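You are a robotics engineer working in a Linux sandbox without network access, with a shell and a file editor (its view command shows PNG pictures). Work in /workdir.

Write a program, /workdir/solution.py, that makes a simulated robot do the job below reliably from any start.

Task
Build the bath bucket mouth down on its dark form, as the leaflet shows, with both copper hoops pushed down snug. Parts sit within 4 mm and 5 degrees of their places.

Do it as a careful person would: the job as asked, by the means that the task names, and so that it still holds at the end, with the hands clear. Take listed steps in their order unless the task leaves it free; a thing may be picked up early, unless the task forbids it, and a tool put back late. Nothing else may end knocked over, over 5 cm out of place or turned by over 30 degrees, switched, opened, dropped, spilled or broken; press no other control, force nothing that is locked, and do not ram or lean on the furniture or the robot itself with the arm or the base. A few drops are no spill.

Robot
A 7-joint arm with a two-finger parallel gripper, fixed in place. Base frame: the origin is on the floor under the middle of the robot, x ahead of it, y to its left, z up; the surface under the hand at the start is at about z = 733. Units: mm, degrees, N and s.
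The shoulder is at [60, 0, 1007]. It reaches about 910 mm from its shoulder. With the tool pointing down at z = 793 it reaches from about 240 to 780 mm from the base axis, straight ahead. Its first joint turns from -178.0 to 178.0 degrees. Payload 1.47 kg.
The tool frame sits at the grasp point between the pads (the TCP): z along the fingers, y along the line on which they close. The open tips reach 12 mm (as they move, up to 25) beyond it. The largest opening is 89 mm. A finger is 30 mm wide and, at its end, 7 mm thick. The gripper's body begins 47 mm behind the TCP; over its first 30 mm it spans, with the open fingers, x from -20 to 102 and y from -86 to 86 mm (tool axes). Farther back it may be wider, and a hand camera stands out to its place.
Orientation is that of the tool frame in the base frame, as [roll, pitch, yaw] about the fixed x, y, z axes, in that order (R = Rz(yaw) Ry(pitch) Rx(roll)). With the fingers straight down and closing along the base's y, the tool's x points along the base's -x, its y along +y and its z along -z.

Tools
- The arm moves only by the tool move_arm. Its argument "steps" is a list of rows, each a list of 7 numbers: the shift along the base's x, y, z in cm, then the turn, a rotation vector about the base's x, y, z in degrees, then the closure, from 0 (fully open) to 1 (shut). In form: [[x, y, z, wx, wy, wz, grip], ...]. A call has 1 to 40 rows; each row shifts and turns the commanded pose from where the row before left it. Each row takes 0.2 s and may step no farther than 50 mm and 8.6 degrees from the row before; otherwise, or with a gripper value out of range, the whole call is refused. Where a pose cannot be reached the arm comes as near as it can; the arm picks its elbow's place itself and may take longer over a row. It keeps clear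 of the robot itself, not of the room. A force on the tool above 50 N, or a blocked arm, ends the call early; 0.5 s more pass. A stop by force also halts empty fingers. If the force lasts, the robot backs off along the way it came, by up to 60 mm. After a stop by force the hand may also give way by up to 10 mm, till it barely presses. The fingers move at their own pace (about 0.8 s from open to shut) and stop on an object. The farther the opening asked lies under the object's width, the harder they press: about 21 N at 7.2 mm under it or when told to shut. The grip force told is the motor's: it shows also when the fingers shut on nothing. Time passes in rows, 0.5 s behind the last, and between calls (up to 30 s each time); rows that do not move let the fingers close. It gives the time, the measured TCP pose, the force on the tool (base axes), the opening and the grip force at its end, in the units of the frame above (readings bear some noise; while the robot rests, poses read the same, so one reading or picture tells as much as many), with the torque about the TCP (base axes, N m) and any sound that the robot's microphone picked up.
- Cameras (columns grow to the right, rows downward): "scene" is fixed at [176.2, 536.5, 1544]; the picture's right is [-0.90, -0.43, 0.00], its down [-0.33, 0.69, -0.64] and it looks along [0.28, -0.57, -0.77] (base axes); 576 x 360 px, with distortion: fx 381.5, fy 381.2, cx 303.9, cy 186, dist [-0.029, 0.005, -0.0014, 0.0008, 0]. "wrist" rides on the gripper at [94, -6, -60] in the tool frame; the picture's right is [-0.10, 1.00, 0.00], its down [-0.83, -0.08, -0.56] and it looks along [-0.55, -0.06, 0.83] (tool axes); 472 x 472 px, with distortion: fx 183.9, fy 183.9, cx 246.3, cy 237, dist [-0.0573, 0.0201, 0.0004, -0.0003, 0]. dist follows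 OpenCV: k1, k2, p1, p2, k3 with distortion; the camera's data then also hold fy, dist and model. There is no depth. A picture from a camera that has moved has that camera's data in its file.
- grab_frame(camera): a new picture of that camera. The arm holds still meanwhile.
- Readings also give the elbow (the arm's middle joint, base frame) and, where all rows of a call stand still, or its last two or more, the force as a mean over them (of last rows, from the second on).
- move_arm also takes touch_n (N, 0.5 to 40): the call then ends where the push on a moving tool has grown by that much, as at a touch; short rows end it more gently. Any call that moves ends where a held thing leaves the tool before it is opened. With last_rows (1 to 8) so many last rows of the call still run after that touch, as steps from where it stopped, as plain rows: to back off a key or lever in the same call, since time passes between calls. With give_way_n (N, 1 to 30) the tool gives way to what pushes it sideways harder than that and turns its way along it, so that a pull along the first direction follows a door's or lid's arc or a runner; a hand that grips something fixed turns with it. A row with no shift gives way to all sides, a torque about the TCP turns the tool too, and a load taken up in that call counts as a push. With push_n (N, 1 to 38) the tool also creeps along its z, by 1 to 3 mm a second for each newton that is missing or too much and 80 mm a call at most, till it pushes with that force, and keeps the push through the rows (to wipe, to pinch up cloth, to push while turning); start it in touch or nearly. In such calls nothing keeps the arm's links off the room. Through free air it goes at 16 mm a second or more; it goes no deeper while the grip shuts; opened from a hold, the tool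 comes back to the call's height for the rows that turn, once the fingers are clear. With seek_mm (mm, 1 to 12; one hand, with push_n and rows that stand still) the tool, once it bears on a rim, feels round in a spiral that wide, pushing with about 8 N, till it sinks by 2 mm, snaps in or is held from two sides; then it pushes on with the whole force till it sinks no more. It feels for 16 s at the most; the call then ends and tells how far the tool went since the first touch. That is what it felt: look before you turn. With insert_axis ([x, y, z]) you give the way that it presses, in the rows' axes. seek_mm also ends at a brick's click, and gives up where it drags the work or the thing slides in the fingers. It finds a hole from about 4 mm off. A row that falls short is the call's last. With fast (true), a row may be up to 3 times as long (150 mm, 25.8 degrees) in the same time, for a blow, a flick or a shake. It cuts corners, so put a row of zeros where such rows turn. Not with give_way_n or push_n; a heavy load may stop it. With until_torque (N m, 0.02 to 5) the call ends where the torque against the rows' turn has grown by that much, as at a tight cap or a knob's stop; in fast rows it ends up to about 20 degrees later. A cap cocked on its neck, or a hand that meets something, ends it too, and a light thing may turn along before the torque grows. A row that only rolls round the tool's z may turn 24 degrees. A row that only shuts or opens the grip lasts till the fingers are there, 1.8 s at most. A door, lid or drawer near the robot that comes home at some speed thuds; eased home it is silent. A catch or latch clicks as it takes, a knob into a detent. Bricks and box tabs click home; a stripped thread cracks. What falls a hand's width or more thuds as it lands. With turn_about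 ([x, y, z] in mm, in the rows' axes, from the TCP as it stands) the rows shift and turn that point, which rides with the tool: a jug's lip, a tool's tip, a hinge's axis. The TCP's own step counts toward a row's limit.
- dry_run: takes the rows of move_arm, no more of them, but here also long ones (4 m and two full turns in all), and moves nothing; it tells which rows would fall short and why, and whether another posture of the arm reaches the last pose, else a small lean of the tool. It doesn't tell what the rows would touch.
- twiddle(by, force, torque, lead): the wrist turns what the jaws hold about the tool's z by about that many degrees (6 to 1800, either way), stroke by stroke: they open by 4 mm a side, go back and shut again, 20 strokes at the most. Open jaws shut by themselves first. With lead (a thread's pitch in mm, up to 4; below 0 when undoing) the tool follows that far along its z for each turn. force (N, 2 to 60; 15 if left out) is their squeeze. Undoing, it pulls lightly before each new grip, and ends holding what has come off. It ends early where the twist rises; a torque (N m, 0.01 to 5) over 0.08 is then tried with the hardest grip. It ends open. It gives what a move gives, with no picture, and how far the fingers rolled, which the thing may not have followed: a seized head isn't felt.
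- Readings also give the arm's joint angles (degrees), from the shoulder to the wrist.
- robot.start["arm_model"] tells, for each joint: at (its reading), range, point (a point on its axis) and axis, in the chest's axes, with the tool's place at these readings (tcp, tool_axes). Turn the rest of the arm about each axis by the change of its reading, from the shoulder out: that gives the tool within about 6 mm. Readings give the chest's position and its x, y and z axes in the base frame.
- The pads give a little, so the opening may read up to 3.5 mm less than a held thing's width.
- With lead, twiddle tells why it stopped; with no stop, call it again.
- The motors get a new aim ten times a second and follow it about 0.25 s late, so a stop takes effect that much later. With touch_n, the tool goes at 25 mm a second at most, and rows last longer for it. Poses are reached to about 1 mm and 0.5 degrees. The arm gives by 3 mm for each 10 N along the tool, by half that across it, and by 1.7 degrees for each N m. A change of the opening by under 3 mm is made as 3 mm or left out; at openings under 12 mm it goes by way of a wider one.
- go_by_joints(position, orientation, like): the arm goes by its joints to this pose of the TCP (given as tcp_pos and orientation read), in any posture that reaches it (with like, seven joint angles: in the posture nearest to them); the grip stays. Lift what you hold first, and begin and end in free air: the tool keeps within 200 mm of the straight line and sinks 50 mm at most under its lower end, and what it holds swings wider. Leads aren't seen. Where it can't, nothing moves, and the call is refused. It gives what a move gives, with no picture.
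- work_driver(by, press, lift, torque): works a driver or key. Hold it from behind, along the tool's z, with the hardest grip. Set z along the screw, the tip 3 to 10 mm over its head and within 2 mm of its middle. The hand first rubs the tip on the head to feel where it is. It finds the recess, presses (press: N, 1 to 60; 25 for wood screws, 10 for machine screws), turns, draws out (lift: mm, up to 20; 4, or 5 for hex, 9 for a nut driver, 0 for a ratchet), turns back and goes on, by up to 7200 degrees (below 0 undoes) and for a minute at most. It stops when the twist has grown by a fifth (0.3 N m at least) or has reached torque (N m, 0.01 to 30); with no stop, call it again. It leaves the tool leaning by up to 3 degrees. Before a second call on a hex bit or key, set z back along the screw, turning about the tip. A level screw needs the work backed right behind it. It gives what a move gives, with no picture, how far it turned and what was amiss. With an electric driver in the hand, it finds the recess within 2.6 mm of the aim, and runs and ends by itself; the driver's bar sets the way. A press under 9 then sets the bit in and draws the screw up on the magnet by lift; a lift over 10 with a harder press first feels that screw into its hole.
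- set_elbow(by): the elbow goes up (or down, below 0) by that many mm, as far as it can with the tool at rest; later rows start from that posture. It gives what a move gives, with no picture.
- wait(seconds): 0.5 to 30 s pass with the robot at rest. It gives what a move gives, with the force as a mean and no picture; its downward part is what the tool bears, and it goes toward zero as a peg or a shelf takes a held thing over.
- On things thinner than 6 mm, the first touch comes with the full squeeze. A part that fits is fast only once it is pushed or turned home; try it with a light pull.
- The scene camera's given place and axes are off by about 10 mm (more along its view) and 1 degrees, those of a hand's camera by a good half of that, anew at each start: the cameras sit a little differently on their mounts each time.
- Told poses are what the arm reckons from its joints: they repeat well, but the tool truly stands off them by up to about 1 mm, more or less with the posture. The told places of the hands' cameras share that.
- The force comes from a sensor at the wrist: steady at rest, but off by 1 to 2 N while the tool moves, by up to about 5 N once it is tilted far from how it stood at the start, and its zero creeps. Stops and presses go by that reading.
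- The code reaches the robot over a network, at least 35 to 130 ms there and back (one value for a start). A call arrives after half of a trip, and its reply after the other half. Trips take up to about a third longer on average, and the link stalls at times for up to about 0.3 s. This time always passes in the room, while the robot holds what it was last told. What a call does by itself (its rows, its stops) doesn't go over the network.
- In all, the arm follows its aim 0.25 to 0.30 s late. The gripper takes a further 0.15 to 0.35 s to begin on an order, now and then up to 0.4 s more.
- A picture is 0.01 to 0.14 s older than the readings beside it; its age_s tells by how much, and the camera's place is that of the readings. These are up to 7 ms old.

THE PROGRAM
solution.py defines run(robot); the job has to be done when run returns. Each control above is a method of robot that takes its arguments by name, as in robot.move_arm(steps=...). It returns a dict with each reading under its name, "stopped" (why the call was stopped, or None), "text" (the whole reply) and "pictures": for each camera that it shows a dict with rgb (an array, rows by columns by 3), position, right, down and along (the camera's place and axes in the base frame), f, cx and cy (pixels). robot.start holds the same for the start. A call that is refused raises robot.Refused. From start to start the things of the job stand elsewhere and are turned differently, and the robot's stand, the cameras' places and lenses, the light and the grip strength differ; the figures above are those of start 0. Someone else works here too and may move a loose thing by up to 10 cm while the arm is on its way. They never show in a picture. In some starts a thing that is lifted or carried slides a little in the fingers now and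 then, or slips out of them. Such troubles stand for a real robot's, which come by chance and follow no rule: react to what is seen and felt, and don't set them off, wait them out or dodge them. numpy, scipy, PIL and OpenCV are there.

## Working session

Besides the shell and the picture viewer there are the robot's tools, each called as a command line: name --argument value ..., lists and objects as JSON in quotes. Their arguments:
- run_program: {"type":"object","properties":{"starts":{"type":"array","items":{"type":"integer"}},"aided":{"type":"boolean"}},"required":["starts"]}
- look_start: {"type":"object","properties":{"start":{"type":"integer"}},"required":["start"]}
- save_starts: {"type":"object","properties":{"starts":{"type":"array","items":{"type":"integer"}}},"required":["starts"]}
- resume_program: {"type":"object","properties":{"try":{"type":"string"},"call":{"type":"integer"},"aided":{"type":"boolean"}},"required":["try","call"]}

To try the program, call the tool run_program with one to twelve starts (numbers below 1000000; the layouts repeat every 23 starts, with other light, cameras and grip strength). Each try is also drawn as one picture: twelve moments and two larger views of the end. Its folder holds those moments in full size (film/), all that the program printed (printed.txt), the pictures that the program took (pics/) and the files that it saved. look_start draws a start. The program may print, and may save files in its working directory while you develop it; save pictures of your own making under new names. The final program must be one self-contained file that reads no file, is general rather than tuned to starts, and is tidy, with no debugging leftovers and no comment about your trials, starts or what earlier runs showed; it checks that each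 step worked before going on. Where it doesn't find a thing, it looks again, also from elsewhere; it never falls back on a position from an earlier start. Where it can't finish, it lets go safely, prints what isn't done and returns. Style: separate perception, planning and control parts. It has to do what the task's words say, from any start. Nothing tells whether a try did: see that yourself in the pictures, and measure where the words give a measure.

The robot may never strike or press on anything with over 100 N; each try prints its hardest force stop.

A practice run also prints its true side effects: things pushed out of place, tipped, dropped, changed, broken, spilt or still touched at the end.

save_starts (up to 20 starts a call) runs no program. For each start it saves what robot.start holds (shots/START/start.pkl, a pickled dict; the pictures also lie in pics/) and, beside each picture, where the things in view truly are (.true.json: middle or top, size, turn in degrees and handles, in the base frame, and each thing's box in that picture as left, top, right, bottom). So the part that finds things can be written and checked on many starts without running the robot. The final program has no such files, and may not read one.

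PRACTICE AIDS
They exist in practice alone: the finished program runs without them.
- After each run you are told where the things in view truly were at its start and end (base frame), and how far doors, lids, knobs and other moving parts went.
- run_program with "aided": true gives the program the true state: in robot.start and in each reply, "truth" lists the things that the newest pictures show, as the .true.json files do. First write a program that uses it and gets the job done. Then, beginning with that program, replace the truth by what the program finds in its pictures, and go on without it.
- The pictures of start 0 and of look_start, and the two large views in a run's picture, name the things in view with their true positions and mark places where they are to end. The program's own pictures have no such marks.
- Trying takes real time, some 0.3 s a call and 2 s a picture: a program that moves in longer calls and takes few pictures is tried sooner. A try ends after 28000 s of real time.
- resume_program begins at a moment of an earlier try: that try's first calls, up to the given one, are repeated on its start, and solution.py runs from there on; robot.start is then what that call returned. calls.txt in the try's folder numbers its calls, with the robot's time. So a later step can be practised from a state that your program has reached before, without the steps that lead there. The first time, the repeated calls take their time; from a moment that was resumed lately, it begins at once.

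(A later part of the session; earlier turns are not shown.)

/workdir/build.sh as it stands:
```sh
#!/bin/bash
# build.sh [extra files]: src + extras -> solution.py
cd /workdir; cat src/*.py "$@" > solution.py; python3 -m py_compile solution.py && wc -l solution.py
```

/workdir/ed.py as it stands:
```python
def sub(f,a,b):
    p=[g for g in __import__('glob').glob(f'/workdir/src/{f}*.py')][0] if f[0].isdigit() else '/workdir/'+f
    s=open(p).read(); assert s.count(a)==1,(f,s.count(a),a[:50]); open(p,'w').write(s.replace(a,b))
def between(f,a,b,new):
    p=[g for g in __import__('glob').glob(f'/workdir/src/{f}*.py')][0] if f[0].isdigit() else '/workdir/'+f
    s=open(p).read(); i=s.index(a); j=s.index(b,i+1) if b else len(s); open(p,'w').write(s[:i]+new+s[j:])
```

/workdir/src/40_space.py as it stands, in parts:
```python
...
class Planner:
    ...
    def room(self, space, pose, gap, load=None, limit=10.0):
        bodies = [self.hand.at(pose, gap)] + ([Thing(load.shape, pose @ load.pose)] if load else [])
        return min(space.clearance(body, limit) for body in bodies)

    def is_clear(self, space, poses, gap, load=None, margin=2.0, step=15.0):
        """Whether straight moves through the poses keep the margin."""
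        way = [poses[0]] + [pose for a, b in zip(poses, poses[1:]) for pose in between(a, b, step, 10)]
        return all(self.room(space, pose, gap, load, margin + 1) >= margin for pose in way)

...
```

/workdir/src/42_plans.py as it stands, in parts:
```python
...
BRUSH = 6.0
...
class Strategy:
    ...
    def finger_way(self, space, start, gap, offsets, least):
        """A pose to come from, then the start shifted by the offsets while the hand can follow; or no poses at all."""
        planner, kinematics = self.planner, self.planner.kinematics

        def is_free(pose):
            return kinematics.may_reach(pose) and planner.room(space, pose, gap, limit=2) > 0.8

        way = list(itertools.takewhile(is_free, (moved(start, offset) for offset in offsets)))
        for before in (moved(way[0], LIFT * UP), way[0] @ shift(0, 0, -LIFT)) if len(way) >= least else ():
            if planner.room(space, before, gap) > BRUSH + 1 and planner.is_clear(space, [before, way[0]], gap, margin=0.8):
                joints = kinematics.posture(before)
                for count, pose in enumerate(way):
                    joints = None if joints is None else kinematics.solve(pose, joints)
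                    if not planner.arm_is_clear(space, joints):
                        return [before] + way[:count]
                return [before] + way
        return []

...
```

```bash
cd /workdir && cat src/41_grips.py src/20_kit.py; python -m pyflakes --version; cat t.py n.py
```

```text
# ======================================================================================
# Planning: grips
# ======================================================================================

# In the part's frame, `local` is the tool's pose at the deepest and `give` how far it may stay short.
Grip = collections.namedtuple("Grip", "cost local give width")
# `pose` is the tool's pose on the part, `before` the one that it comes from, `cramp` the room that it lacks.
Grasp = collections.namedtuple("Grasp", "cost cramp grip pose before opening")

BOTTOM_DEPTH = 20.0
HOOP_DEPTH = 8.0
SIDE_BITE = 7.0


def pinch(cost, tips, width, give):
    """The grip whose fingertips are at this pose."""
    return Grip(cost, tips @ shift(0, 0, -fingertip(width)), -give * tips[:3, 2], width)


def face_grips(kit):
    """Grips on the two faces of a stave's narrow end, which stands clear of the bucket's bottom."""
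    for tilt, flip in itertools.product((0, 10, -10, 20, -20, 30, -30), (90, -90)):
        depth = 13.5 * kit.scale - 15 * abs(np.sin(np.radians(tilt)))
        tips = shift(0, 0, kit.stave_length / 2 - depth) @ turn(180 + tilt, 0, 0) @ turn(0, 0, flip)
        yield pinch(abs(tilt), tips, kit.stave_thickness, 3)


def edge_grips(kit):
    """Grips on a stave's faces from any side, for one that has come to rest on an edge."""
    for tilt, along, flip in itertools.product(range(-165, 181, 15), (36, 20, 0, -20, -36), (90, -90)):
        tips = shift(0, 0, along) @ turn(180 + tilt, 0, 0) @ turn(0, 0, flip) @ shift(0, 0, 3)
        if kit.stave.hulls[0].distance(apply(tips, [(-16, 0, -44), (16, 0, -44)])).min() > 0:
            yield pinch(10 + 8 * abs(np.sin(np.radians(tilt))), tips, kit.stave_thickness, 9)


def side_grip(kit, face, tilt, along, flip, roll, skew):
    """A grip across a stave's width, from over one face (1: round, -1: flat).

    The tool leans towards the narrow end by the tilt and sideways by the roll, and is askew over the face by the skew.
    """
    sine, cosine, sense = abs(np.sin(np.radians(tilt))) + 1e-6, np.cos(np.radians(tilt)), np.copysign(1, tilt)
    behind, ahead = 4 * sine / cosine, min(4 * cosine / sine, 30)
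    corner = np.array([2.1 * kit.scale - face * SIDE_BITE, 0, along + sense * (ahead - behind) / 2])
    tips = frame(corner + 15 * np.array([face * sine, 0, -sense * cosine]), (-face * cosine, 0, -sense * sine),
                 y=(0, flip, 0)) @ turn(roll, 0, 0)
    tips = shift(0, 0, along) @ turn(skew, 0, 0) @ shift(0, 0, -along) @ tips
    width = kit.stave_width(along) + abs(skew) / 8
    give = SIDE_BITE - 2 - face * width / 2 * abs(np.radians(roll))
    cost = abs(tilt) / 5 + abs(along) / 5 + 4 * abs(roll) + 1.65 * abs(skew)
    return pinch(cost, tips, width, 0)._replace(give=np.array([face * give, 0, 0]))


def side_grips(kit, stave, tilts, alongs, skews=(0,)):
    faces = [face for face in (1, -1) if face * stave.pose[2, 0] > -0.3]
    ways = itertools.product(faces, tilts, alongs, (1, -1), (0, 4, -4, 8, -8), skews)
    return [side_grip(kit, *way) for way in ways]


def bottom_grips(kit):
    """Grips on the bottom's faces, over the side that its x axis points to."""
    return [pinch(0, frame((kit.bottom_apothem - BOTTOM_DEPTH, 0, 0), (-1, 0, 0), y=flip * UP),
                  kit.bottom_thickness, 1) for flip in (1, -1)]


def hoop_grips(kit, hoop, tilts):
    """Grips on a hoop's wall, on the side that its x axis points to."""
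    radius = kit.hoop_radii[kit.hoops.index(hoop.shape)] - 0.6
    for tilt, flip in itertools.product(tilts, (90, -90)):
        depth = HOOP_DEPTH * (1 - abs(np.sin(np.radians(tilt))))
        tips = shift(radius, 0, kit.hoop_height / 2 - depth) @ turn(180 + tilt, 0, 0) @ turn(0, 0, flip)
        yield pinch(abs(tilt) / 5, tips, kit.hoop_wall + 2, 2)


def deepest(planner, space, part, grip):
    """The tool's pose in this grip, as deep as there is room for, and by how much room is lacking.

    The pose is None if that is too shallow.
    """
    give, short = part.pose[:3, :3] @ grip.give, 0.0
    while short <= np.linalg.norm(give):
        pose = moved(part.pose @ grip.local, short * unit(give))
        room = planner.room(space, pose, grip.width, limit=1.5)
        if room > -0.7:
            return pose, short + 1.5 - room
        short -= room + 0.5
    return None, short


def grasps(planner, space, part, grips):
    """Those of the grips that the arm can reach and the hand has room for."""
    for grip in grips:
        pose = part.pose @ grip.local
        if pose[2, 2] > -0.3 or not planner.arm_is_clear(space, planner.kinematics.posture(pose)):
            continue
        pose, cramp = deepest(planner, space, part, grip)
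        if pose is None:
            continue
        for spare, before in itertools.product((14, 9, 5), (pose @ shift(0, 0, -28), moved(pose, 28 * UP))):
            if (planner.is_clear(space, [pose, before], grip.width + spare + 2, margin=-0.3, step=6)
                    and planner.kinematics.follow([before, pose, moved(pose, LIFT * UP)]) is not None):
                yield Grasp(grip.cost + (14 - spare) ** 2 / 5, cramp, grip, pose, before, grip.width + spare)
                break


@functools.cache
def pushers(depth):
    """For pushing along x at an upper edge in the origin: openings, tool poses and the widths that touch.

    The tips reach below the edge by the depth. The most upright come first, and those last that overhang it
    so far that they may ride over it.
    """
    steep, shallow = [], []
    leans = [(0, 0)] + list(itertools.product((10, 20, 27, 34, 41, 48), range(0, 360, 20)))
    fingers = {gap: np.vstack([box(*ranges, spacing=0.4).edges[:, 0] for ranges in hand_boxes(gap)[0:6:5]])
               for gap in (0, 44)}
    for (lean, towards), gap, twist in itertools.product(leans, fingers, (90, -90, 0, 180, 50, -50, 130, -130)):
        pose = turn(*lean * level(towards)) @ turn(180, 0, 0) @ turn(0, 0, twist)
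        x, y, z = apply(pose, fingers[gap]).T
        below, beside = z < z.min() + depth - 1.5, z < z.min() + depth + 0.5
        front = x[beside].max()
        touching = y[beside & (x > front - 1)]
        overhang = front - x[below].max()
        if overhang < 2.4 and np.ptp(touching) < 32 and np.ptp(x[beside]) < 34:
            pose = moved(pose, (-front, -touching.mean(), -z.min() - depth))
            (steep if overhang < 1.3 else shallow).append((gap, pose, np.ptp(touching)))
    return steep + shallow


# ======================================================================================
# The kit and the hand
# ======================================================================================

STAVES = 12
LEAN = 4.95
SEAT_SHIFT = 2.3
WIDE_OPEN = 89.0
FINGER_WIDTH = 30.0


class Kit:
    """The shapes of the kit, which are known up to one common scale.

    The board's frame lies under the form's middle, with x towards the racks. A stave's frame lies
    in its middle, with x out of its round face and z along that face to the narrow end.
    """

    def __init__(self, scale):
        s = self.scale = scale
        self.floor, self.lip, self.deck, self.rim = s * np.array([11.4, 20.0, 84.7, 111.4])
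        self.board_thickness, self.slot_height = 8.5 * s, 18.5 * s
        self.stave_thickness, self.stave_length = 10.3 * s, 100.4 * s
        self.bottom_apothem, self.bottom_thickness = 77.1 * s, 9.5 * s
        self.hoop_radii, self.hoop_wall, self.hoop_height = s * np.array([94.35, 90.1]), 1.4 * s, 15.3 * s
        self.slots = [s * np.array([104.6, side * (166.7 + 38.06 * k), 0])
                      for side in (-1, 1) for k in range(6)]
        self.stand = s * np.array([-57.0, 261.7, 0])

        self.board = box(*s * np.array([(-180.7, 142.6), (-390.1, 390.1), (-8.5, 0)]), spacing=10)
        self.form = (loft(s * dodecagon(84.6, 11.4), s * dodecagon(78.25, 84.7))
                     + loft(s * circle(112.3, 0, 60), s * circle(112.3, 11.4, 60), spacing=8)
                     + ring(*s * np.array([(96.4, 96.4), (106.6, 106.6), (11.4, 20.0)])))
        self.slot = self.wall_pair(26.2, 6.65, 14.15, 18.5)
        self.stand_walls = self.wall_pair(47.4, 5.3, 12.8, 27.0)
        self.bottom = loft(s * dodecagon(77.1, -4.75), s * dodecagon(77.1, 4.75))
        self.stave = loft(self.stave_end(-50), self.stave_end(50))
        self.hoops = [self.hoop(radius) for radius in self.hoop_radii]

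        self.places = {"the bottom": Thing(self.bottom, shift(0, 0, self.deck + self.bottom_thickness / 2))}
        self.places.update({f"stave {number + 1}": Thing(self.stave, self.seat(number)) for number in range(STAVES)})
        self.places["the large hoop"] = Thing(self.hoops[0], shift(0, 0, 41.2 * s))
        self.places["the small hoop"] = Thing(self.hoops[1], shift(0, 0, 90.7 * s))

    def wall_pair(self, half_length, inner, outer, height):
        walls = [box(*self.scale * np.array([(-half_length, half_length), ys, (0, height)]), spacing=7)
                 for ys in ((inner, outer), (-outer, -inner))]
        return walls[0] + walls[1]

    def stave_end(self, z):
        flat = 79.3 - z * np.tan(np.radians(LEAN))
        half = flat * np.tan(np.radians(15))
        outline = np.vstack([(flat, -half, 0), (flat + 10.3) * level(np.linspace(-15, 15, 7)), (flat, half, 0)])
        return self.scale * apply(turn(0, LEAN, 0), outline + (-84.45, 0, z))

    def hoop(self, radius):
        zs = np.array([-0.5, 0.5]) * self.hoop_height
        radii = radius - zs * np.tan(np.radians(LEAN))
        return ring(radii - self.hoop_wall / 2, radii + self.hoop_wall / 2, zs)

    def stave_width(self, z):
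        return 46.4 * self.scale - 0.0447 * z

    def outer_radius(self, height):
        """The finished bucket's radius at this height over the board."""
        return 95.0 * self.scale - (height - self.floor) * np.tan(np.radians(LEAN))

    def seat(self, number):
        """Where this stave is stood, in the board's frame; the leaflet starts in front.

        It stands a little aside on its face of the form. That brakes the first hoop, which draws it to the middle.
        """
        s = self.scale
        return turn(0, 0, 180 + 360 / STAVES * number) @ shift(86.0 * s, SEAT_SHIFT, 61.4 * s) @ turn(0, -LEAN, 0)

    def in_slot(self, slot, side, lean=6.0):
        """A stave that stands in this slot with its round face to the left (1) or right (-1)."""
        return shift(*slot) @ turn(0, 0, 90 * side) @ turn(0, -lean, 0) @ shift(0, 0, self.stave_length / 2)

    def fixtures(self, board):
        """The board with all that is fixed to it."""
        return ([Thing(self.board, board), Thing(self.form, board),
                 Thing(self.stand_walls, board @ shift(*self.stand))]
                + [Thing(self.slot, board @ shift(*slot)) for slot in self.slots])


def fingertip(gap):
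    """How far the tips reach beyond the TCP at this opening."""
    return float(np.sqrt(55.0 ** 2 - (gap / 2 - 9) ** 2) - 30)


def hand_boxes(gap):
    """The gripper at this opening, as (x, y, z) ranges in the tool's frame."""
    tip, pad = fingertip(gap), gap / 2
    finger = [((-15, 15), (pad, pad + 7), (tip - 12, tip)),
              ((-16, 16), (pad, pad + 13), (tip - 42, tip - 12)),
              ((-16, 16), (pad * 0.7, pad + 20), (tip - 56, tip - 42)),
              ((-16, 16), (pad * 0.4, pad + 33), (tip - 64, tip - 56)),
              ((-16, 16), (0, 52 + 0.78 * pad), (-85, tip - 64))]
    mirrored = [(xs, (-ys[1], -ys[0]), zs) for xs, ys, zs in finger]
    return finger + mirrored + [((-28, 28), (-51, 51), (-82, -46)), ((-60, 38), (-51, 51), (-175, -82))]


from lib import *
def desc(m):
    L=m.grasp.grip.local
    return f'{"u" if m.part.pose[2,0]>0 else "d"} {m.grasp.cost:.0f}'+(m.grasp.cost>15)*f' b{-np.degrees(np.arcsin(L[2,2])):.0f} r{np.degrees(np.arcsin(L[1,2])):.0f} o{m.grasp.opening-m.grasp.grip.width:.0f}'
def one(i):
    d,b,pl=state(i); kit=b.kit; t0=time.time(); out=[]; S=Strategy(pl,b)
    m=S.for_bottom(b.loose_of(kit.bottom)[0]); out.append(f'B{heading(-(inverse(b.board)@m.place)[:3,0]):.0f}' if m else 'NOBOTTOM')
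    b.loose=[t for t in b.loose if t.shape is not kit.bottom]; b.built={0:b.places['the bottom']}
    b.loose=[b.resting(t) for t in b.loose]
    while len(out)<30 and (m:=S.next_for_seat(seat:=b.board@kit.seat(len(b.built)-1))):
        b.loose.remove(m.part)
        if isinstance(m,Push): b.loose.append(b.settled(Thing(kit.stave,m.track[-1]))); S.pushed_from.append(m.part); D=difference(m.part.pose,m.track[-1]); out.append(f'PUSH[{np.linalg.norm(D[0]):.0f} {D[1][2]:.0f} l{angle_between(m.way[1][:3,2],-UP):.0f} g{m.opening}]')
        elif m.place is seat: b.built[len(b.built)]=Thing(kit.stave,m.place); out.append(f'{m.grasp.cost:.0f}')
        else: flat=m.place[2,2]<.5; b.loose.append(Thing(kit.stave,m.place).moved(-HOVER*UP*flat)); out.append(f'{"F" if flat else "S"}[{desc(m)}]')
    left=[(apply(inverse(b.board),t.centre).round().astype(int).tolist(),round(np.linalg.norm((t.centre-pl.kinematics.shoulder)[:2])),round(wrap(heading(t.pose[:3,2])-pl.kinematics.bearing(t.centre))),S.way_out(Space(b.others(t)),t) is not None) for t in b.loose_of(kit.stave)]
    im=top(b,sc=.6,size=(500,500)); cv2.putText(im,str(i),(5,20),0,.6,(255,255,255))
    return f'{i} {time.time()-t0:.0f}s '+''.join('.' if o=='0' else o+' ' for o in out)+(f' LEFT {left}' if left else ''),im if left else None
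from multiprocessing import Pool
ims=[]
for r,im in Pool(2).imap(one,[int(a) for a in sys.argv[1:]] or range(23)): print(r,flush=True); ims+=[im] if im is not None else []
if ims: mont(ims,'v/a.png',5)
from lib import *
def show(b,m):
    if m is None: return 'NONE'
    if isinstance(m,Push): return f'PUSH {where(b,m.part)} -> {where(b,m.track[-1])} lean {angle_between(m.way[0][:3,2],-UP):.0f} g{m.opening}'
    return f'pick {where(b,m.part)} c{m.grasp.cost:.0f} w{m.grasp.grip.width:.0f} -> {where(b,m.place)}'
if __name__=='__main__':
  for a in sys.argv[1:]:
    run,c=a.replace('_','_start').split(':'); d,b,pl=unkeep(f'/workdir/runs/{run}/s_{int(c):04d}.pkl'); S=Strategy(pl,b); t0=time.time()
    seat=next(p for n,p in b.places.items() if n not in b.built).pose
    print(a,show(b,S.next_for_seat(seat)),f'{time.time()-t0:.0f}s',[where(b,m.track[-1])[:18] for m in getattr(S,'plan',[])[1:]])
python3.13: No module named pyflakes
```

```bash
cd /workdir && python - <<'E'
from ed import *
sub('42','''            if planner.room(space, before, gap) > BRUSH + 1 and planner.is_clear(space, [before, way[0]], gap, margin=0.8):
''','''            if (planner.room(space, before, gap) > BRUSH + 1
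                    and planner.is_clear(space, [before, way[0]], gap, margin=0.8)):
''')
E
cat > unused.py <<'E'
import ast,glob,re,collections
src=''.join(open(f).read() for f in sorted(glob.glob('/workdir/src/*.py'))); T=ast.parse(src)
loads=collections.Counter()
for n in ast.walk(T):
    if isinstance(n,ast.Name) and isinstance(n.ctx,ast.Load): loads[n.id]+=1
    if isinstance(n,ast.Attribute) and isinstance(n.ctx,ast.Load): loads[n.attr]+=1
for n in ast.walk(T):
    if isinstance(n,(ast.FunctionDef,ast.ClassDef)) and not loads[n.name] and not n.name.startswith('__'): print('def',n.name)
    if isinstance(n,ast.Attribute) and isinstance(n.ctx,ast.Store) and not loads[n.attr]: print('attr',n.attr)
    if isinstance(n,ast.FunctionDef):
        L={m.id for m in ast.walk(n) if isinstance(m,ast.Name) and isinstance(m.ctx,ast.Load)}
        for m in ast.walk(n):
            if isinstance(m,ast.Name) and isinstance(m.ctx,ast.Store) and m.id not in L and m.id!='_': print('local',n.name,m.id)
        for a in n.args.args:
            if a.arg not in L: print('arg',n.name,a.arg)
for n in T.body:
    if isinstance(n,ast.Assign):
        for t in ast.walk(n.targets[0]):
            if isinstance(t,ast.Name) and not loads[t.id]: print('const',t.id)
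import builtins
stored={n.id for n in ast.walk(T) if isinstance(n,ast.Name) and isinstance(n.ctx,ast.Store)}|{a.arg for a in ast.walk(T) if isinstance(a,ast.arg)}|{n.name for n in ast.walk(T) if isinstance(n,(ast.FunctionDef,ast.ClassDef,ast.ExceptHandler))}|{a.asname or a.name for a in ast.walk(T) if isinstance(a,ast.alias)}
print('undefined',{n.id for n in ast.walk(T) if isinstance(n,ast.Name)}-stored-set(dir(builtins)))
E
python unused.py; time python t.py 2>&1 | cut -c1-200
```

```text
def run
arg way_out self
undefined set()
0 27s B-90 ....F[u 20 b-35 r0 o9] ..S[u 8] .S[d 8] .S[u 8] .S[d 8] .F[u 0] S[u 8] .
1 3s B-60 ........S[u 8] .S[d 8] .S[d 8] .F[d 10] S[d 8] .
2 3s B60 ........S[u 8] .S[d 8] .S[d 8] .F[d 0] S[d 10] .
3 11s B60 ..........S[d 8] .PUSH[60 0 l0 g0] F[d 8] S[d 8] .
4 6s B-60 ..........F[u 28 b-45 r0 o5] S[u 8] 20 F[u 54 b-40 r17 o14] S[u 8] 20 
5 4s B-60 ..........F[d 0] S[d 8] .F[d 24 b-24 r-4 o14] S[d 8] 10 
6 244s B60 ........S[u 8] F[d 22 b0 r-4 o14] .S[d 8] .S[d 8] .F[d 17 b24 r0 o9] S[d 8] .
7 7s B-60 ........S[d 10] .S[d 13] .F[d 19 b-14 r-4 o14] S[d 10] .PUSH[40 9 l48 g0] S[d 13] .
8 3s B60 .........S[u 8] .S[d 13] .F[d 3] S[d 8] .
9 4s B-90 .........S[u 8] .F[d 3] S[d 10] .F[d 8] S[d 10] .
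10 311s B-60 ......10 ...PUSH[20 4 l10 g0] PUSH[60 0 l10 g0] PUSH[100 0 l0 g0] PUSH[100 0 l10 g0] S[u 24 b22 r-4 o14] .PUSH[40 -0 l20 g0] PUSH[32 28 l34 g0] F[u 7] S[u 8] .
11 6s B-60 ........S[d 6] .F[u 3] S[u 12] .F[u 3] S[u 6] .F[d 11] S[d 8] .
12 5s B60 ...........F[d 56 b40 r-17 o14] S[d 10] .
13 6s B60 ........F[u 8] S[u 8] 10 F[d 8] S[d 8] .F[u 3] S[u 8] 10 F[d 7] S[d 8] .
14 2s B60 .........S[u 8] .S[u 8] .F[d 0] S[d 10] .
15 3s B60 ..........S[d 8] .F[u 6] S[u 12] .
16 3s B-60 ........S[u 8] .S[d 13] .F[d 8] S[d 8] .F[u 5] S[u 8] .
17 7s B-60 ..........F[d 5] S[d 11] .PUSH[100 0 l27 g0] S[d 10] .
18 10s B-60 ...10 .....F[d 6] S[d 10] .F[d 26 b-35 r4 o14] S[d 12] .PUSH[32 -28 l48 g0] F[d 12] S[d 12] .
19 3s B60 ..........S[d 11] .F[d 0] S[d 8] .
20 17s B-60 F[u 24 b-55 r0 o9] ........S[d 8] .S[u 6] .F[d 0] S[d 8] .PUSH[60 13 l20 g0] PUSH[32 28 l41 g0] F[u 7] S[u 6] .
21 4s B-60 .......10 ..F[u 0] S[u 8] 10 F[d 8] S[d 12] .
22 7s B60 .........S[u 8] 10 S[d 10] 10 PUSH[40 0 l0 g0] S[d 8] .
real	5m54.475s
user	11m36.801s
sys	0m0.149s
```

```bash
cd /workdir && cp -r src old/src_051 && ./build.sh dev.py
```

```text
2528 solution.py
```

run_program --starts '[104,105,106,107,108,109,110,111,112,113,114,115]'

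```text
start 104: the program did not end by itself; ended at 925 s after 609 calls; force stops 0; side effects: none; picture: runs/051_start104/film.png
truly, at the start (base frame, mm): bucket bottom middle [182.0, 502.0, 826.0], turned -135.0 degrees; bucket stave middle [374.0, 546.0, 798.0], turned 135.0 degrees; bucket stave middle [346.0, 574.0, 798.0], turned 135.0 degrees; bucket stave middle [318.0, 602.0, 798.0], turned 135.0 degrees; bucket stave middle [317.0, 711.0, 746.0], turned -91.0 degrees; bucket stave middle [263.0, 658.0, 798.0], turned 135.0 degrees; bucket stave middle [235.0, 686.0, 798.0], turned 135.0 degrees; bucket stave middle [610.0, 310.0, 798.0], turned -45.0 degrees; bucket stave middle [637.0, 282.0, 798.0], turned -45.0 degrees; bucket stave middle [665.0, 254.0, 798.0], turned -45.0 degrees; bucket stave middle [693.0, 226.0, 798.0], turned -45.0 degrees; bucket stave middle [721.0, 198.0, 798.0], turned -45.0 degrees; bucket stave middle [748.0, 170.0, 798.0], turned -45.0 degrees; large copper hoop middle [167.0, 520.0, 754.0], turned 63.0 degrees; small copper hoop middle [501.0, 94.0, 754.0], turned 34.0 degrees; bucket form middle [415.0, 352.0, 790.0], turned -45.0 degrees
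truly, at the end (base frame, mm): bucket bottom middle [416.0, 352.0, 839.0], turned 15.0 degrees; bucket stave middle [501.0, 376.0, 810.0], turned 15.0 degrees; bucket stave middle [329.0, 372.0, 810.0], turned 165.0 degrees; bucket stave middle [352.0, 414.0, 810.0], turned 135.0 degrees; bucket stave middle [322.0, 707.0, 746.0], turned -91.0 degrees; bucket stave middle [501.0, 330.0, 810.0], turned -15.0 degrees; bucket stave middle [479.0, 291.0, 810.0], turned -45.0 degrees; bucket stave middle [354.0, 288.0, 810.0], turned -135.0 degrees; bucket stave middle [393.0, 266.0, 810.0], turned -105.0 degrees; bucket stave middle [437.0, 438.0, 810.0], turned 74.0 degrees; bucket stave middle [392.0, 438.0, 810.0], turned 105.0 degrees; bucket stave middle [477.0, 415.0, 810.0], turned 45.0 degrees; bucket stave middle [440.0, 267.0, 810.0], turned -75.0 degrees; large copper hoop middle [167.0, 520.0, 754.0], turned 63.0 degrees; small copper hoop middle [501.0, 94.0, 754.0], turned 34.0 degrees; bucket form middle [415.0, 352.0, 790.0], turned -45.0 degrees
Trouble: the part is not between the fingers.
Trouble: a part is not where it was.
Trouble: a part is not where it was.

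start 105: the program ran to its end; ended at 1525 s after 952 calls; force stops 0; side effects: none; picture: runs/051_start105/film.png
truly, at the start (base frame, mm): bucket bottom middle [177.0, 483.0, 822.0], turned -132.0 degrees; bucket stave middle [315.0, 454.0, 750.0], turned 57.0 degrees; bucket stave middle [333.0, 561.0, 795.0], turned 138.0 degrees; bucket stave middle [378.0, 654.0, 742.0], turned 172.0 degrees; bucket stave middle [314.0, 711.0, 742.0], turned -177.0 degrees; bucket stave middle [248.0, 638.0, 795.0], turned 138.0 degrees; bucket stave middle [148.0, 663.0, 748.0], turned -61.0 degrees; bucket stave middle [601.0, 316.0, 795.0], turned -42.0 degrees; bucket stave middle [629.0, 290.0, 795.0], turned -42.0 degrees; bucket stave middle [657.0, 264.0, 795.0], turned -42.0 degrees; bucket stave middle [686.0, 239.0, 795.0], turned -42.0 degrees; bucket stave middle [714.0, 213.0, 795.0], turned -42.0 degrees; bucket stave middle [742.0, 187.0, 795.0], turned -42.0 degrees; large copper hoop middle [177.0, 483.0, 753.0], turned 138.0 degrees; small copper hoop middle [557.0, 134.0, 753.0], turned -35.0 degrees; bucket form middle [410.0, 348.0, 788.0], turned -42.0 degrees
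truly, at the end (base frame, mm): bucket bottom middle [410.0, 347.0, 835.0], turned -163.0 degrees; bucket stave middle [384.0, 430.0, 807.0], turned 108.0 degrees; bucket stave middle [492.0, 374.0, 807.0], turned 18.0 degrees; bucket stave middle [326.0, 366.0, 807.0], turned 168.0 degrees; bucket stave middle [328.0, 322.0, 807.0], turned -162.0 degrees; bucket stave middle [494.0, 329.0, 807.0], turned -12.0 degrees; bucket stave middle [347.0, 406.0, 807.0], turned 138.0 degrees; bucket stave middle [468.0, 411.0, 807.0], turned 48.0 degrees; bucket stave middle [392.0, 264.0, 807.0], turned -102.0 degrees; bucket stave middle [436.0, 266.0, 807.0], turned -72.0 degrees; bucket stave middle [473.0, 290.0, 808.0], turned -42.0 degrees; bucket stave middle [352.0, 284.0, 807.0], turned -132.0 degrees; bucket stave middle [428.0, 431.0, 808.0], turned 78.0 degrees; large copper hoop middle [410.0, 348.0, 783.0], turned -58.0 degrees; small copper hoop middle [410.0, 348.0, 834.0], turned 132.0 degrees; bucket form middle [410.0, 348.0, 788.0], turned -42.0 degrees
missing 0

start 106: the program ran to its end; ended at 1355 s after 848 calls; force stops 0; side effects: none; picture: runs/051_start106/film.png
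truly, at the start (base frame, mm): bucket bottom middle [400.0, 175.0, 821.0], turned 179.0 degrees; bucket stave middle [558.0, 72.0, 794.0], turned 89.0 degrees; bucket stave middle [566.0, 110.0, 794.0], turned 88.0 degrees; bucket stave middle [649.0, 185.0, 741.0], turned 142.0 degrees; bucket stave middle [556.0, 172.0, 769.0], turned 177.0 degrees; bucket stave middle [561.0, 223.0, 794.0], turned 89.0 degrees; bucket stave middle [562.0, 261.0, 794.0], turned 89.0 degrees; bucket stave middle [551.0, -248.0, 794.0], turned -91.0 degrees; bucket stave middle [550.0, -287.0, 794.0], turned -91.0 degrees; bucket stave middle [455.0, -375.0, 761.0], turned 7.0 degrees; bucket stave middle [548.0, -361.0, 794.0], turned -91.0 degrees; bucket stave middle [547.0, -399.0, 794.0], turned -91.0 degrees; bucket stave middle [546.0, -437.0, 794.0], turned -91.0 degrees; large copper hoop middle [400.0, 175.0, 752.0], turned 89.0 degrees; small copper hoop middle [350.0, -394.0, 752.0], turned -88.0 degrees; blue pyjama top middle [720.0, 467.0, 772.0], its own corners (two of the hem, then the upper outer ends) [[722.0, 387.0, 742.0], [716.0, 460.0, 742.0], [819.0, 514.0, 741.0], [641.0, 414.0, 741.0]], the middle of its top edge [744.0, 550.0, 745.0], 21% lying open
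truly, at the end (base frame, mm): bucket bottom middle [450.0, -85.0, 833.0], turned -31.0 degrees; bucket stave middle [407.0, -158.0, 806.0], turned -121.0 degrees; bucket stave middle [495.0, -13.0, 807.0], turned 59.0 degrees; bucket stave middle [378.0, -42.0, 806.0], turned 149.0 degrees; bucket stave middle [453.0, -1.0, 807.0], turned 89.0 degrees; bucket stave middle [535.0, -88.0, 806.0], turned -1.0 degrees; bucket stave middle [376.0, -127.0, 806.0], turned -151.0 degrees; bucket stave middle [523.0, -129.0, 806.0], turned -31.0 degrees; bucket stave middle [366.0, -84.0, 806.0], turned 179.0 degrees; bucket stave middle [410.0, -11.0, 807.0], turned 119.0 degrees; bucket stave middle [525.0, -45.0, 806.0], turned 29.0 degrees; bucket stave middle [492.0, -160.0, 806.0], turned -61.0 degrees; bucket stave middle [449.0, -170.0, 806.0], turned -91.0 degrees; large copper hoop middle [450.0, -86.0, 783.0], turned -2.0 degrees; small copper hoop middle [450.0, -85.0, 832.0], turned 180.0 degrees; bucket form middle [451.0, -86.0, 787.0], turned -91.0 degrees
Trouble: a part is not where it was.
missing 0

start 107: the program ran to its end; ended at 1233 s after 792 calls; force stops 0; side effects: none; picture: runs/051_start107/film.png
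truly, at the start (base frame, mm): bucket bottom middle [440.0, 171.0, 815.0], turned 175.0 degrees; bucket stave middle [577.0, 64.0, 789.0], turned 85.0 degrees; bucket stave middle [651.0, 93.0, 736.0], turned 77.0 degrees; bucket stave middle [582.0, 136.0, 789.0], turned 85.0 degrees; bucket stave middle [576.0, 174.0, 789.0], turned 85.0 degrees; bucket stave middle [685.0, 197.0, 736.0], turned -66.0 degrees; bucket stave middle [591.0, 248.0, 789.0], turned 85.0 degrees; bucket stave middle [551.0, -253.0, 789.0], turned -95.0 degrees; bucket stave middle [548.0, -290.0, 789.0], turned -95.0 degrees; bucket stave middle [545.0, -328.0, 789.0], turned -95.0 degrees; bucket stave middle [543.0, -365.0, 789.0], turned -95.0 degrees; bucket stave middle [540.0, -402.0, 789.0], turned -95.0 degrees; bucket stave middle [519.0, -439.0, 789.0], turned -93.0 degrees; large copper hoop middle [440.0, 214.0, 747.0], turned -148.0 degrees; small copper hoop middle [387.0, -389.0, 747.0], turned -37.0 degrees; bucket form middle [462.0, -87.0, 781.0], turned -95.0 degrees
truly, at the end (base frame, mm): bucket bottom middle [462.0, -88.0, 827.0], turned -35.0 degrees; bucket stave middle [531.0, -135.0, 800.0], turned -35.0 degrees; bucket stave middle [393.0, -40.0, 800.0], turned 146.0 degrees; bucket stave middle [498.0, -163.0, 800.0], turned -65.0 degrees; bucket stave middle [545.0, -94.0, 800.0], turned -5.0 degrees; bucket stave middle [426.0, -12.0, 800.0], turned 115.0 degrees; bucket stave middle [414.0, -156.0, 800.0], turned -125.0 degrees; bucket stave middle [379.0, -81.0, 800.0], turned 175.0 degrees; bucket stave middle [468.0, -4.0, 801.0], turned 85.0 degrees; bucket stave middle [509.0, -19.0, 800.0], turned 56.0 degrees; bucket stave middle [455.0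, -171.0, 800.0], turned -95.0 degrees; bucket stave middle [537.0, -52.0, 801.0], turned 25.0 degrees; bucket stave middle [386.0, -123.0, 800.0], turned -155.0 degrees; large copper hoop middle [462.0, -87.0, 778.0], turned 117.0 degrees; small copper hoop middle [462.0, -87.0, 826.0], turned -130.0 degrees; bucket form middle [462.0, -87.0, 781.0], turned -95.0 degrees
missing 0

start 108: the program ran to its end; ended at 1324 s after 880 calls; force stops 0; side effects: none; picture: runs/051_start108/film.png
truly, at the start (base frame, mm): bucket bottom middle [141.0, 535.0, 816.0], turned -134.0 degrees; bucket stave middle [271.0, 765.0, 738.0], turned -150.0 degrees; bucket stave middle [303.0, 611.0, 788.0], turned 136.0 degrees; bucket stave middle [275.0, 638.0, 788.0], turned 136.0 degrees; bucket stave middle [247.0, 665.0, 788.0], turned 136.0 degrees; bucket stave middle [335.0, 743.0, 733.0], turned -120.0 degrees; bucket stave middle [178.0, 701.0, 762.0], turned 168.0 degrees; bucket stave middle [571.0, 352.0, 788.0], turned -44.0 degrees; bucket stave middle [599.0, 325.0, 788.0], turned -44.0 degrees; bucket stave middle [627.0, 297.0, 788.0], turned -44.0 degrees; bucket stave middle [567.0, 255.0, 742.0], turned 165.0 degrees; bucket stave middle [683.0, 243.0, 788.0], turned -44.0 degrees; bucket stave middle [712.0, 215.0, 788.0], turned -44.0 degrees; large copper hoop middle [92.0, 571.0, 745.0], turned -80.0 degrees; small copper hoop middle [488.0, 128.0, 745.0], turned 102.0 degrees; bucket form middle [376.0, 390.0, 780.0], turned -44.0 degrees
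truly, at the end (base frame, mm): bucket bottom middle [376.0, 390.0, 829.0], turned -104.0 degrees; bucket stave middle [291.0, 412.0, 800.0], turned 166.0 degrees; bucket stave middle [461.0, 414.0, 800.0], turned 16.0 degrees; bucket stave middle [315.0, 327.0, 800.0], turned -134.0 degrees; bucket stave middle [462.0, 369.0, 800.0], turned -14.0 degrees; bucket stave middle [292.0, 366.0, 800.0], turned -164.0 degrees; bucket stave middle [352.0, 475.0, 800.0], turned 106.0 degrees; bucket stave middle [397.0, 476.0, 800.0], turned 76.0 degrees; bucket stave middle [400.0, 305.0, 800.0], turned -74.0 degrees; bucket stave middle [439.0, 329.0, 800.0], turned -44.0 degrees; bucket stave middle [313.0, 451.0, 800.0], turned 136.0 degrees; bucket stave middle [437.0, 454.0, 800.0], turned 46.0 degrees; bucket stave middle [355.0, 305.0, 800.0], turned -104.0 degrees; large copper hoop middle [376.0, 390.0, 777.0], turned 80.0 degrees; small copper hoop middle [377.0, 390.0, 827.0], turned -92.0 degrees; bucket form middle [376.0, 390.0, 780.0], turned -44.0 degrees
Trouble: a move was stopped: stopped in row 7: the held thing left the tool; the commanded pose is now the measured one.
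missing 0

start 109: the program ran to its end; ended at 1251 s after 815 calls; force stops 0; side effects: none; picture: runs/051_start109/film.png
truly, at the start (base frame, mm): bucket bottom middle [123.0, 532.0, 807.0], turned -132.0 degrees; bucket stave middle [254.0, 748.0, 729.0], turned 173.0 degrees; bucket stave middle [272.0, 609.0, 781.0], turned 138.0 degrees; bucket stave middle [245.0, 634.0, 781.0], turned 138.0 degrees; bucket stave middle [217.0, 658.0, 781.0], turned 138.0 degrees; bucket stave middle [190.0, 683.0, 781.0], turned 138.0 degrees; bucket stave middle [167.0, 777.0, 732.0], turned -54.0 degrees; bucket stave middle [533.0, 375.0, 781.0], turned -42.0 degrees; bucket stave middle [561.0, 350.0, 781.0], turned -42.0 degrees; bucket stave middle [588.0, 326.0, 781.0], turned -42.0 degrees; bucket stave middle [616.0, 301.0, 781.0], turned -42.0 degrees; bucket stave middle [643.0, 276.0, 781.0], turned -42.0 degrees; bucket stave middle [671.0, 252.0, 781.0], turned -42.0 degrees; large copper hoop middle [123.0, 532.0, 740.0], turned 138.0 degrees; small copper hoop middle [490.0, 161.0, 740.0], turned 26.0 degrees
truly, at the end (base frame, mm): bucket bottom middle [348.0, 404.0, 819.0], turned -102.0 degrees; bucket stave middle [268.0, 421.0, 792.0], turned 168.0 degrees; bucket stave middle [323.0, 483.0, 792.0], turned 108.0 degrees; bucket stave middle [427.0, 430.0, 792.0], turned 18.0 degrees; bucket stave middle [430.0, 387.0, 792.0], turned -12.0 degrees; bucket stave middle [410.0, 349.0, 792.0], turned -42.0 degrees; bucket stave middle [270.0, 378.0, 792.0], turned -162.0 degrees; bucket stave middle [404.0, 466.0, 792.0], turned 48.0 degrees; bucket stave middle [366.0, 485.0, 792.0], turned 78.0 degrees; bucket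 stave middle [287.0, 460.0, 792.0], turned 138.0 degrees; bucket stave middle [332.0, 323.0, 792.0], turned -102.0 degrees; bucket stave middle [293.0, 342.0, 792.0], turned -132.0 degrees; bucket stave middle [374.0, 325.0, 792.0], turned -72.0 degrees; large copper hoop middle [349.0, 404.0, 770.0], turned 65.0 degrees; small copper hoop middle [349.0, 405.0, 817.0], turned -47.0 degrees; bucket form middle [349.0, 404.0, 773.0], turned -42.0 degrees
missing 0

start 110: the program ran to its end; ended at 1758 s after 1118 calls; force stops 0; side effects: none; picture: runs/051_start110/film.png
truly, at the start (base frame, mm): bucket bottom middle [178.0, 565.0, 816.0], turned -135.0 degrees; bucket stave middle [359.0, 607.0, 789.0], turned 135.0 degrees; bucket stave middle [333.0, 634.0, 789.0], turned 135.0 degrees; bucket stave middle [307.0, 660.0, 789.0], turned 135.0 degrees; bucket stave middle [289.0, 771.0, 739.0], turned -118.0 degrees; bucket stave middle [254.0, 713.0, 789.0], turned 135.0 degrees; bucket stave middle [186.0, 782.0, 740.0], turned -73.0 degrees; bucket stave middle [533.0, 344.0, 746.0], turned -103.0 degrees; bucket stave middle [608.0, 357.0, 789.0], turned -45.0 degrees; bucket stave middle [634.0, 331.0, 789.0], turned -45.0 degrees; bucket stave middle [661.0, 305.0, 789.0], turned -45.0 degrees; bucket stave middle [687.0, 278.0, 789.0], turned -45.0 degrees; bucket stave middle [713.0, 252.0, 789.0], turned -45.0 degrees; large copper hoop middle [132.0, 576.0, 748.0], turned -145.0 degrees; small copper hoop middle [552.0, 117.0, 748.0], turned -145.0 degrees; bucket form middle [398.0, 423.0, 782.0], turned -45.0 degrees
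truly, at the end (base frame, mm): bucket bottom middle [398.0, 423.0, 828.0], turned -105.0 degrees; bucket stave middle [377.0, 504.0, 801.0], turned 105.0 degrees; bucket stave middle [479.0, 445.0, 801.0], turned 15.0 degrees; bucket stave middle [420.0, 504.0, 801.0], turned 75.0 degrees; bucket stave middle [317.0, 402.0, 800.0], turned -165.0 degrees; bucket stave middle [457.0, 364.0, 801.0], turned -45.0 degrees; bucket stave middle [318.0, 445.0, 801.0], turned 165.0 degrees; bucket stave middle [339.0, 482.0, 801.0], turned 135.0 degrees; bucket stave middle [457.0, 482.0, 801.0], turned 45.0 degrees; bucket stave middle [479.0, 402.0, 801.0], turned -15.0 degrees; bucket stave middle [339.0, 364.0, 800.0], turned -135.0 degrees; bucket stave middle [376.0, 343.0, 800.0], turned -105.0 degrees; bucket stave middle [420.0, 343.0, 801.0], turned -75.0 degrees; large copper hoop middle [398.0, 423.0, 778.0], turned 41.0 degrees; small copper hoop middle [398.0, 424.0, 826.0], turned 79.0 degrees; bucket form middle [398.0, 423.0, 782.0], turned -45.0 degrees
Trouble: a part is not where it was.
Trouble: the part has slid too far in the fingers.
missing 0

start 111: the program ran to its end; ended at 1425 s after 921 calls; force stops 0; side effects: none; picture: runs/051_start111/film.png
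truly, at the start (base frame, mm): bucket bottom middle [397.0, 189.0, 821.0], turned -175.0 degrees; bucket stave middle [565.0, 117.0, 793.0], turned 94.0 degrees; bucket stave middle [571.0, 158.0, 793.0], turned 94.0 degrees; bucket stave middle [568.0, 198.0, 793.0], turned 94.0 degrees; bucket stave middle [585.0, 264.0, 794.0], turned 94.0 degrees; bucket stave middle [657.0, 240.0, 737.0], turned -47.0 degrees; bucket stave middle [520.0, 321.0, 793.0], turned 150.0 degrees; bucket stave middle [415.0, -210.0, 746.0], turned 132.0 degrees; bucket stave middle [602.0, -260.0, 793.0], turned -86.0 degrees; bucket stave middle [605.0, -300.0, 793.0], turned -86.0 degrees; bucket stave middle [608.0, -339.0, 793.0], turned -86.0 degrees; bucket stave middle [611.0, -379.0, 793.0], turned -86.0 degrees; bucket stave middle [614.0, -419.0, 793.0], turned -86.0 degrees; large copper hoop middle [378.0, 254.0, 749.0], turned -88.0 degrees; small copper hoop middle [446.0, -372.0, 749.0], turned -163.0 degrees; bucket form middle [477.0, -59.0, 785.0], turned -86.0 degrees
truly, at the end (base frame, mm): bucket bottom middle [477.0, -59.0, 835.0], turned 154.0 degrees; bucket stave middle [551.0, -9.0, 805.0], turned 34.0 degrees; bucket stave middle [437.0, -140.0, 805.0], turned -116.0 degrees; bucket stave middle [483.0, -148.0, 806.0], turned -86.0 degrees; bucket stave middle [387.0, -66.0, 805.0], turned -176.0 degrees; bucket stave middle [396.0, -20.0, 805.0], turned 154.0 degrees; bucket stave middle [557.0, -98.0, 805.0], turned -26.0 degrees; bucket stave middle [426.0, 15.0, 805.0], turned 124.0 degrees; bucket stave middle [516.0, 22.0, 805.0], turned 64.0 degrees; bucket stave middle [402.0, -109.0, 805.0], turned -146.0 degrees; bucket stave middle [470.0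, 30.0, 805.0], turned 94.0 degrees; bucket stave middle [566.0, -52.0, 805.0], turned 4.0 degrees; bucket stave middle [527.0, -133.0, 805.0], turned -56.0 degrees; large copper hoop middle [477.0, -59.0, 781.0], turned 5.0 degrees; small copper hoop middle [476.0, -59.0, 833.0], turned -69.0 degrees; bucket form middle [477.0, -59.0, 785.0], turned -86.0 degrees
Trouble: a part is not where it was.
missing 0

start 112: the program ran to its end; ended at 2330 s after 1447 calls; force stops 0; side effects: none; picture: runs/051_start112/film.png
truly, at the start (base frame, mm): bucket bottom middle [410.0, 358.0, 810.0], turned -174.0 degrees; bucket stave middle [583.0, 254.0, 783.0], turned 96.0 degrees; bucket stave middle [579.0, 292.0, 783.0], turned 96.0 degrees; bucket stave middle [669.0, 360.0, 729.0], turned -165.0 degrees; bucket stave middle [572.0, 369.0, 783.0], turned 96.0 degrees; bucket stave middle [568.0, 407.0, 783.0], turned 96.0 degrees; bucket stave middle [678.0, 503.0, 729.0], turned 177.0 degrees; bucket stave middle [631.0, -81.0, 783.0], turned 96.0 degrees; bucket stave middle [454.0, -82.0, 738.0], turned -37.0 degrees; bucket stave middle [622.0, -149.0, 783.0], turned -84.0 degrees; bucket stave middle [579.0, -34.0, 738.0], turned -124.0 degrees; bucket stave middle [629.0, -226.0, 783.0], turned -84.0 degrees; bucket stave middle [633.0, -264.0, 783.0], turned -84.0 degrees; large copper hoop middle [471.0, -253.0, 740.0], turned -11.0 degrees; small copper hoop middle [390.0, 337.0, 740.0], turned 172.0 degrees; bucket form middle [493.0, 81.0, 775.0], turned -84.0 degrees
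truly, at the end (base frame, mm): bucket bottom middle [493.0, 81.0, 823.0], turned 36.0 degrees; bucket stave middle [501.0, -5.0, 795.0], turned -84.0 degrees; bucket stave middle [407.0, 73.0, 795.0], turned -175.0 degrees; bucket stave middle [443.0, 151.0, 795.0], turned 126.0 degrees; bucket stave middle [457.0, 2.0, 795.0], turned -115.0 degrees; bucket stave middle [423.0, 31.0, 795.0], turned -145.0 degrees; bucket stave middle [414.0, 117.0, 795.0], turned 156.0 degrees; bucket stave middle [563.0, 131.0, 795.0], turned 36.0 degrees; bucket stave middle [529.0, 160.0, 795.0], turned 66.0 degrees; bucket stave middle [572.0, 45.0, 795.0], turned -24.0 degrees; bucket stave middle [484.0, 167.0, 795.0], turned 96.0 degrees; bucket stave middle [579.0, 89.0, 795.0], turned 6.0 degrees; bucket stave middle [543.0, 10.0, 795.0], turned -54.0 degrees; large copper hoop middle [493.0, 81.0, 772.0], turned 114.0 degrees; small copper hoop middle [494.0, 81.0, 821.0], turned -103.0 degrees; bucket form middle [493.0, 81.0, 775.0], turned -84.0 degrees
Trouble: the fingers met something on their way in.
Trouble: the part is not between the fingers.
Trouble: a part is not where it was.
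missing 0

start 113: the program ran to its end; ended at 1298 s after 848 calls; force stops 0; side effects: none; picture: runs/051_start113/film.png
truly, at the start (base frame, mm): bucket bottom middle [164.0, 544.0, 818.0], turned -134.0 degrees; bucket stave middle [343.0, 591.0, 791.0], turned 136.0 degrees; bucket stave middle [313.0, 750.0, 739.0], turned -95.0 degrees; bucket stave middle [289.0, 642.0, 791.0], turned 136.0 degrees; bucket stave middle [263.0, 668.0, 791.0], turned 136.0 degrees; bucket stave middle [236.0, 693.0, 791.0], turned 136.0 degrees; bucket stave middle [209.0, 719.0, 791.0], turned 136.0 degrees; bucket stave middle [572.0, 374.0, 791.0], turned -44.0 degrees; bucket stave middle [598.0, 349.0, 791.0], turned -44.0 degrees; bucket stave middle [407.0, 246.0, 748.0], turned -22.0 degrees; bucket stave middle [652.0, 297.0, 791.0], turned -43.0 degrees; bucket stave middle [626.0, 272.0, 791.0], turned -135.0 degrees; bucket stave middle [706.0, 246.0, 791.0], turned -44.0 degrees; large copper hoop middle [129.0, 543.0, 750.0], turned -4.0 degrees; small copper hoop middle [547.0, 174.0, 750.0], turned 37.0 degrees; bucket form middle [387.0, 409.0, 784.0], turned -44.0 degrees
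truly, at the end (base frame, mm): bucket bottom middle [387.0, 409.0, 830.0], turned -103.0 degrees; bucket stave middle [407.0, 490.0, 803.0], turned 76.0 degrees; bucket stave middle [307.0, 385.0, 803.0], turned -164.0 degrees; bucket stave middle [448.0, 351.0, 803.0], turned -44.0 degrees; bucket stave middle [411.0, 329.0, 803.0], turned -74.0 degrees; bucket stave middle [368.0, 328.0, 803.0], turned -104.0 degrees; bucket stave middle [467.0, 432.0, 803.0], turned 16.0 degrees; bucket stave middle [445.0, 469.0, 803.0], turned 46.0 degrees; bucket stave middle [364.0, 489.0, 803.0], turned 106.0 degrees; bucket stave middle [306.0, 428.0, 803.0], turned 166.0 degrees; bucket stave middle [330.0, 348.0, 803.0], turned -134.0 degrees; bucket stave middle [327.0, 466.0, 803.0], turned 137.0 degrees; bucket stave middle [468.0, 389.0, 803.0], turned -14.0 degrees; large copper hoop middle [387.0, 409.0, 781.0], turned -166.0 degrees; small copper hoop middle [387.0, 409.0, 829.0], turned -127.0 degrees; bucket form middle [387.0, 409.0, 784.0], turned -44.0 degrees
Trouble: a part is not where it was.
missing 0

start 114: the program ran to its end; ended at 1311 s after 876 calls; force stops 0; side effects: none; picture: runs/051_start114/film.png
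truly, at the start (base frame, mm): bucket bottom middle [204.0, 448.0, 813.0], turned -136.0 degrees; bucket stave middle [397.0, 489.0, 785.0], turned 134.0 degrees; bucket stave middle [369.0, 518.0, 785.0], turned 135.0 degrees; bucket stave middle [299.0, 363.0, 739.0], turned 80.0 degrees; bucket stave middle [315.0, 575.0, 785.0], turned 134.0 degrees; bucket stave middle [359.0, 633.0, 733.0], turned -99.0 degrees; bucket stave middle [201.0, 672.0, 779.0], turned -130.0 degrees; bucket stave middle [629.0, 247.0, 785.0], turned -46.0 degrees; bucket stave middle [656.0, 219.0, 785.0], turned -46.0 degrees; bucket stave middle [683.0, 190.0, 785.0], turned -46.0 degrees; bucket stave middle [711.0, 162.0, 785.0], turned -46.0 degrees; bucket stave middle [738.0, 133.0, 785.0], turned -46.0 degrees; bucket stave middle [765.0, 105.0, 785.0], turned -46.0 degrees; large copper hoop middle [191.0, 452.0, 741.0], turned -63.0 degrees; small copper hoop middle [609.0, 61.0, 741.0], turned 41.0 degrees; bucket form middle [434.0, 293.0, 777.0], turned -46.0 degrees
truly, at the end (base frame, mm): bucket bottom middle [434.0, 293.0, 826.0], turned 14.0 degrees; bucket stave middle [371.0, 232.0, 797.0], turned -136.0 degrees; bucket stave middle [520.0, 269.0, 797.0], turned -16.0 degrees; bucket stave middle [349.0, 318.0, 798.0], turned 164.0 degrees; bucket stave middle [413.0, 379.0, 797.0], turned 104.0 degrees; bucket stave middle [349.0, 272.0, 797.0], turned -166.0 degrees; bucket stave middle [373.0, 357.0, 798.0], turned 134.0 degrees; bucket stave middle [459.0, 378.0, 798.0], turned 74.0 degrees; bucket stave middle [496.0, 229.0, 797.0], turned -46.0 degrees; bucket stave middle [456.0, 207.0, 797.0], turned -76.0 degrees; bucket stave middle [520.0,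 315.0, 797.0], turned 14.0 degrees; bucket stave middle [410.0, 208.0, 798.0], turned -106.0 degrees; bucket stave middle [498.0, 355.0, 797.0], turned 44.0 degrees; large copper hoop middle [434.0, 293.0, 774.0], turned -139.0 degrees; small copper hoop middle [434.0, 293.0, 825.0], turned -36.0 degrees; bucket form middle [434.0, 293.0, 777.0], turned -46.0 degrees
missing 0

start 115: the program ran to its end; ended at 1385 s after 873 calls; force stops 0; side effects: none; picture: runs/051_start115/film.png
truly, at the start (base frame, mm): bucket bottom middle [377.0, 135.0, 817.0], turned 178.0 degrees; bucket stave middle [445.0, 9.0, 746.0], turned -2.0 degrees; bucket stave middle [534.0, 67.0, 790.0], turned 87.0 degrees; bucket stave middle [634.0, 211.0, 738.0], turned 129.0 degrees; bucket stave middle [529.0, 134.0, 765.0], turned -173.0 degrees; bucket stave middle [647.0, 189.0, 746.0], turned -41.0 degrees; bucket stave middle [445.0, 275.0, 744.0], turned -66.0 degrees; bucket stave middle [519.0, -290.0, 790.0], turned -92.0 degrees; bucket stave middle [441.0, -317.0, 746.0], turned 171.0 degrees; bucket stave middle [516.0, -365.0, 790.0], turned -92.0 degrees; bucket stave middle [515.0, -403.0, 790.0], turned -92.0 degrees; bucket stave middle [513.0, -440.0, 790.0], turned -92.0 degrees; bucket stave middle [512.0, -478.0, 790.0], turned -92.0 degrees; large copper hoop middle [360.0, 122.0, 749.0], turned 155.0 degrees; small copper hoop middle [296.0, -471.0, 747.0], turned -144.0 degrees; bucket form middle [423.0, -126.0, 783.0], turned -92.0 degrees
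truly, at the end (base frame, mm): bucket bottom middle [423.0, -126.0, 829.0], turned 178.0 degrees; bucket stave middle [507.0, -130.0, 802.0], turned -2.0 degrees; bucket stave middle [494.0, -172.0, 802.0], turned -32.0 degrees; bucket stave middle [352.0, -81.0, 802.0], turned 148.0 degrees; bucket stave middle [498.0, -87.0, 802.0], turned 28.0 degrees; bucket stave middle [384.0, -51.0, 802.0], turned 118.0 degrees; bucket stave middle [426.0, -42.0, 802.0], turned 88.0 degrees; bucket stave middle [419.0, -211.0, 802.0], turned -92.0 degrees; bucket stave middle [468.0, -55.0, 802.0], turned 58.0 degrees; bucket stave middle [462.0, -201.0, 802.0], turned -62.0 degrees; bucket stave middle [378.0, -197.0, 802.0], turned -122.0 degrees; bucket stave middle [348.0, -165.0, 802.0], turned -152.0 degrees; bucket stave middle [339.0, -123.0, 802.0], turned 178.0 degrees; large copper hoop middle [423.0, -126.0, 779.0], turned -148.0 degrees; small copper hoop middle [423.0, -126.0, 827.0], turned -88.0 degrees; bucket form middle [423.0, -126.0, 783.0], turned -92.0 degrees
missing 0
```

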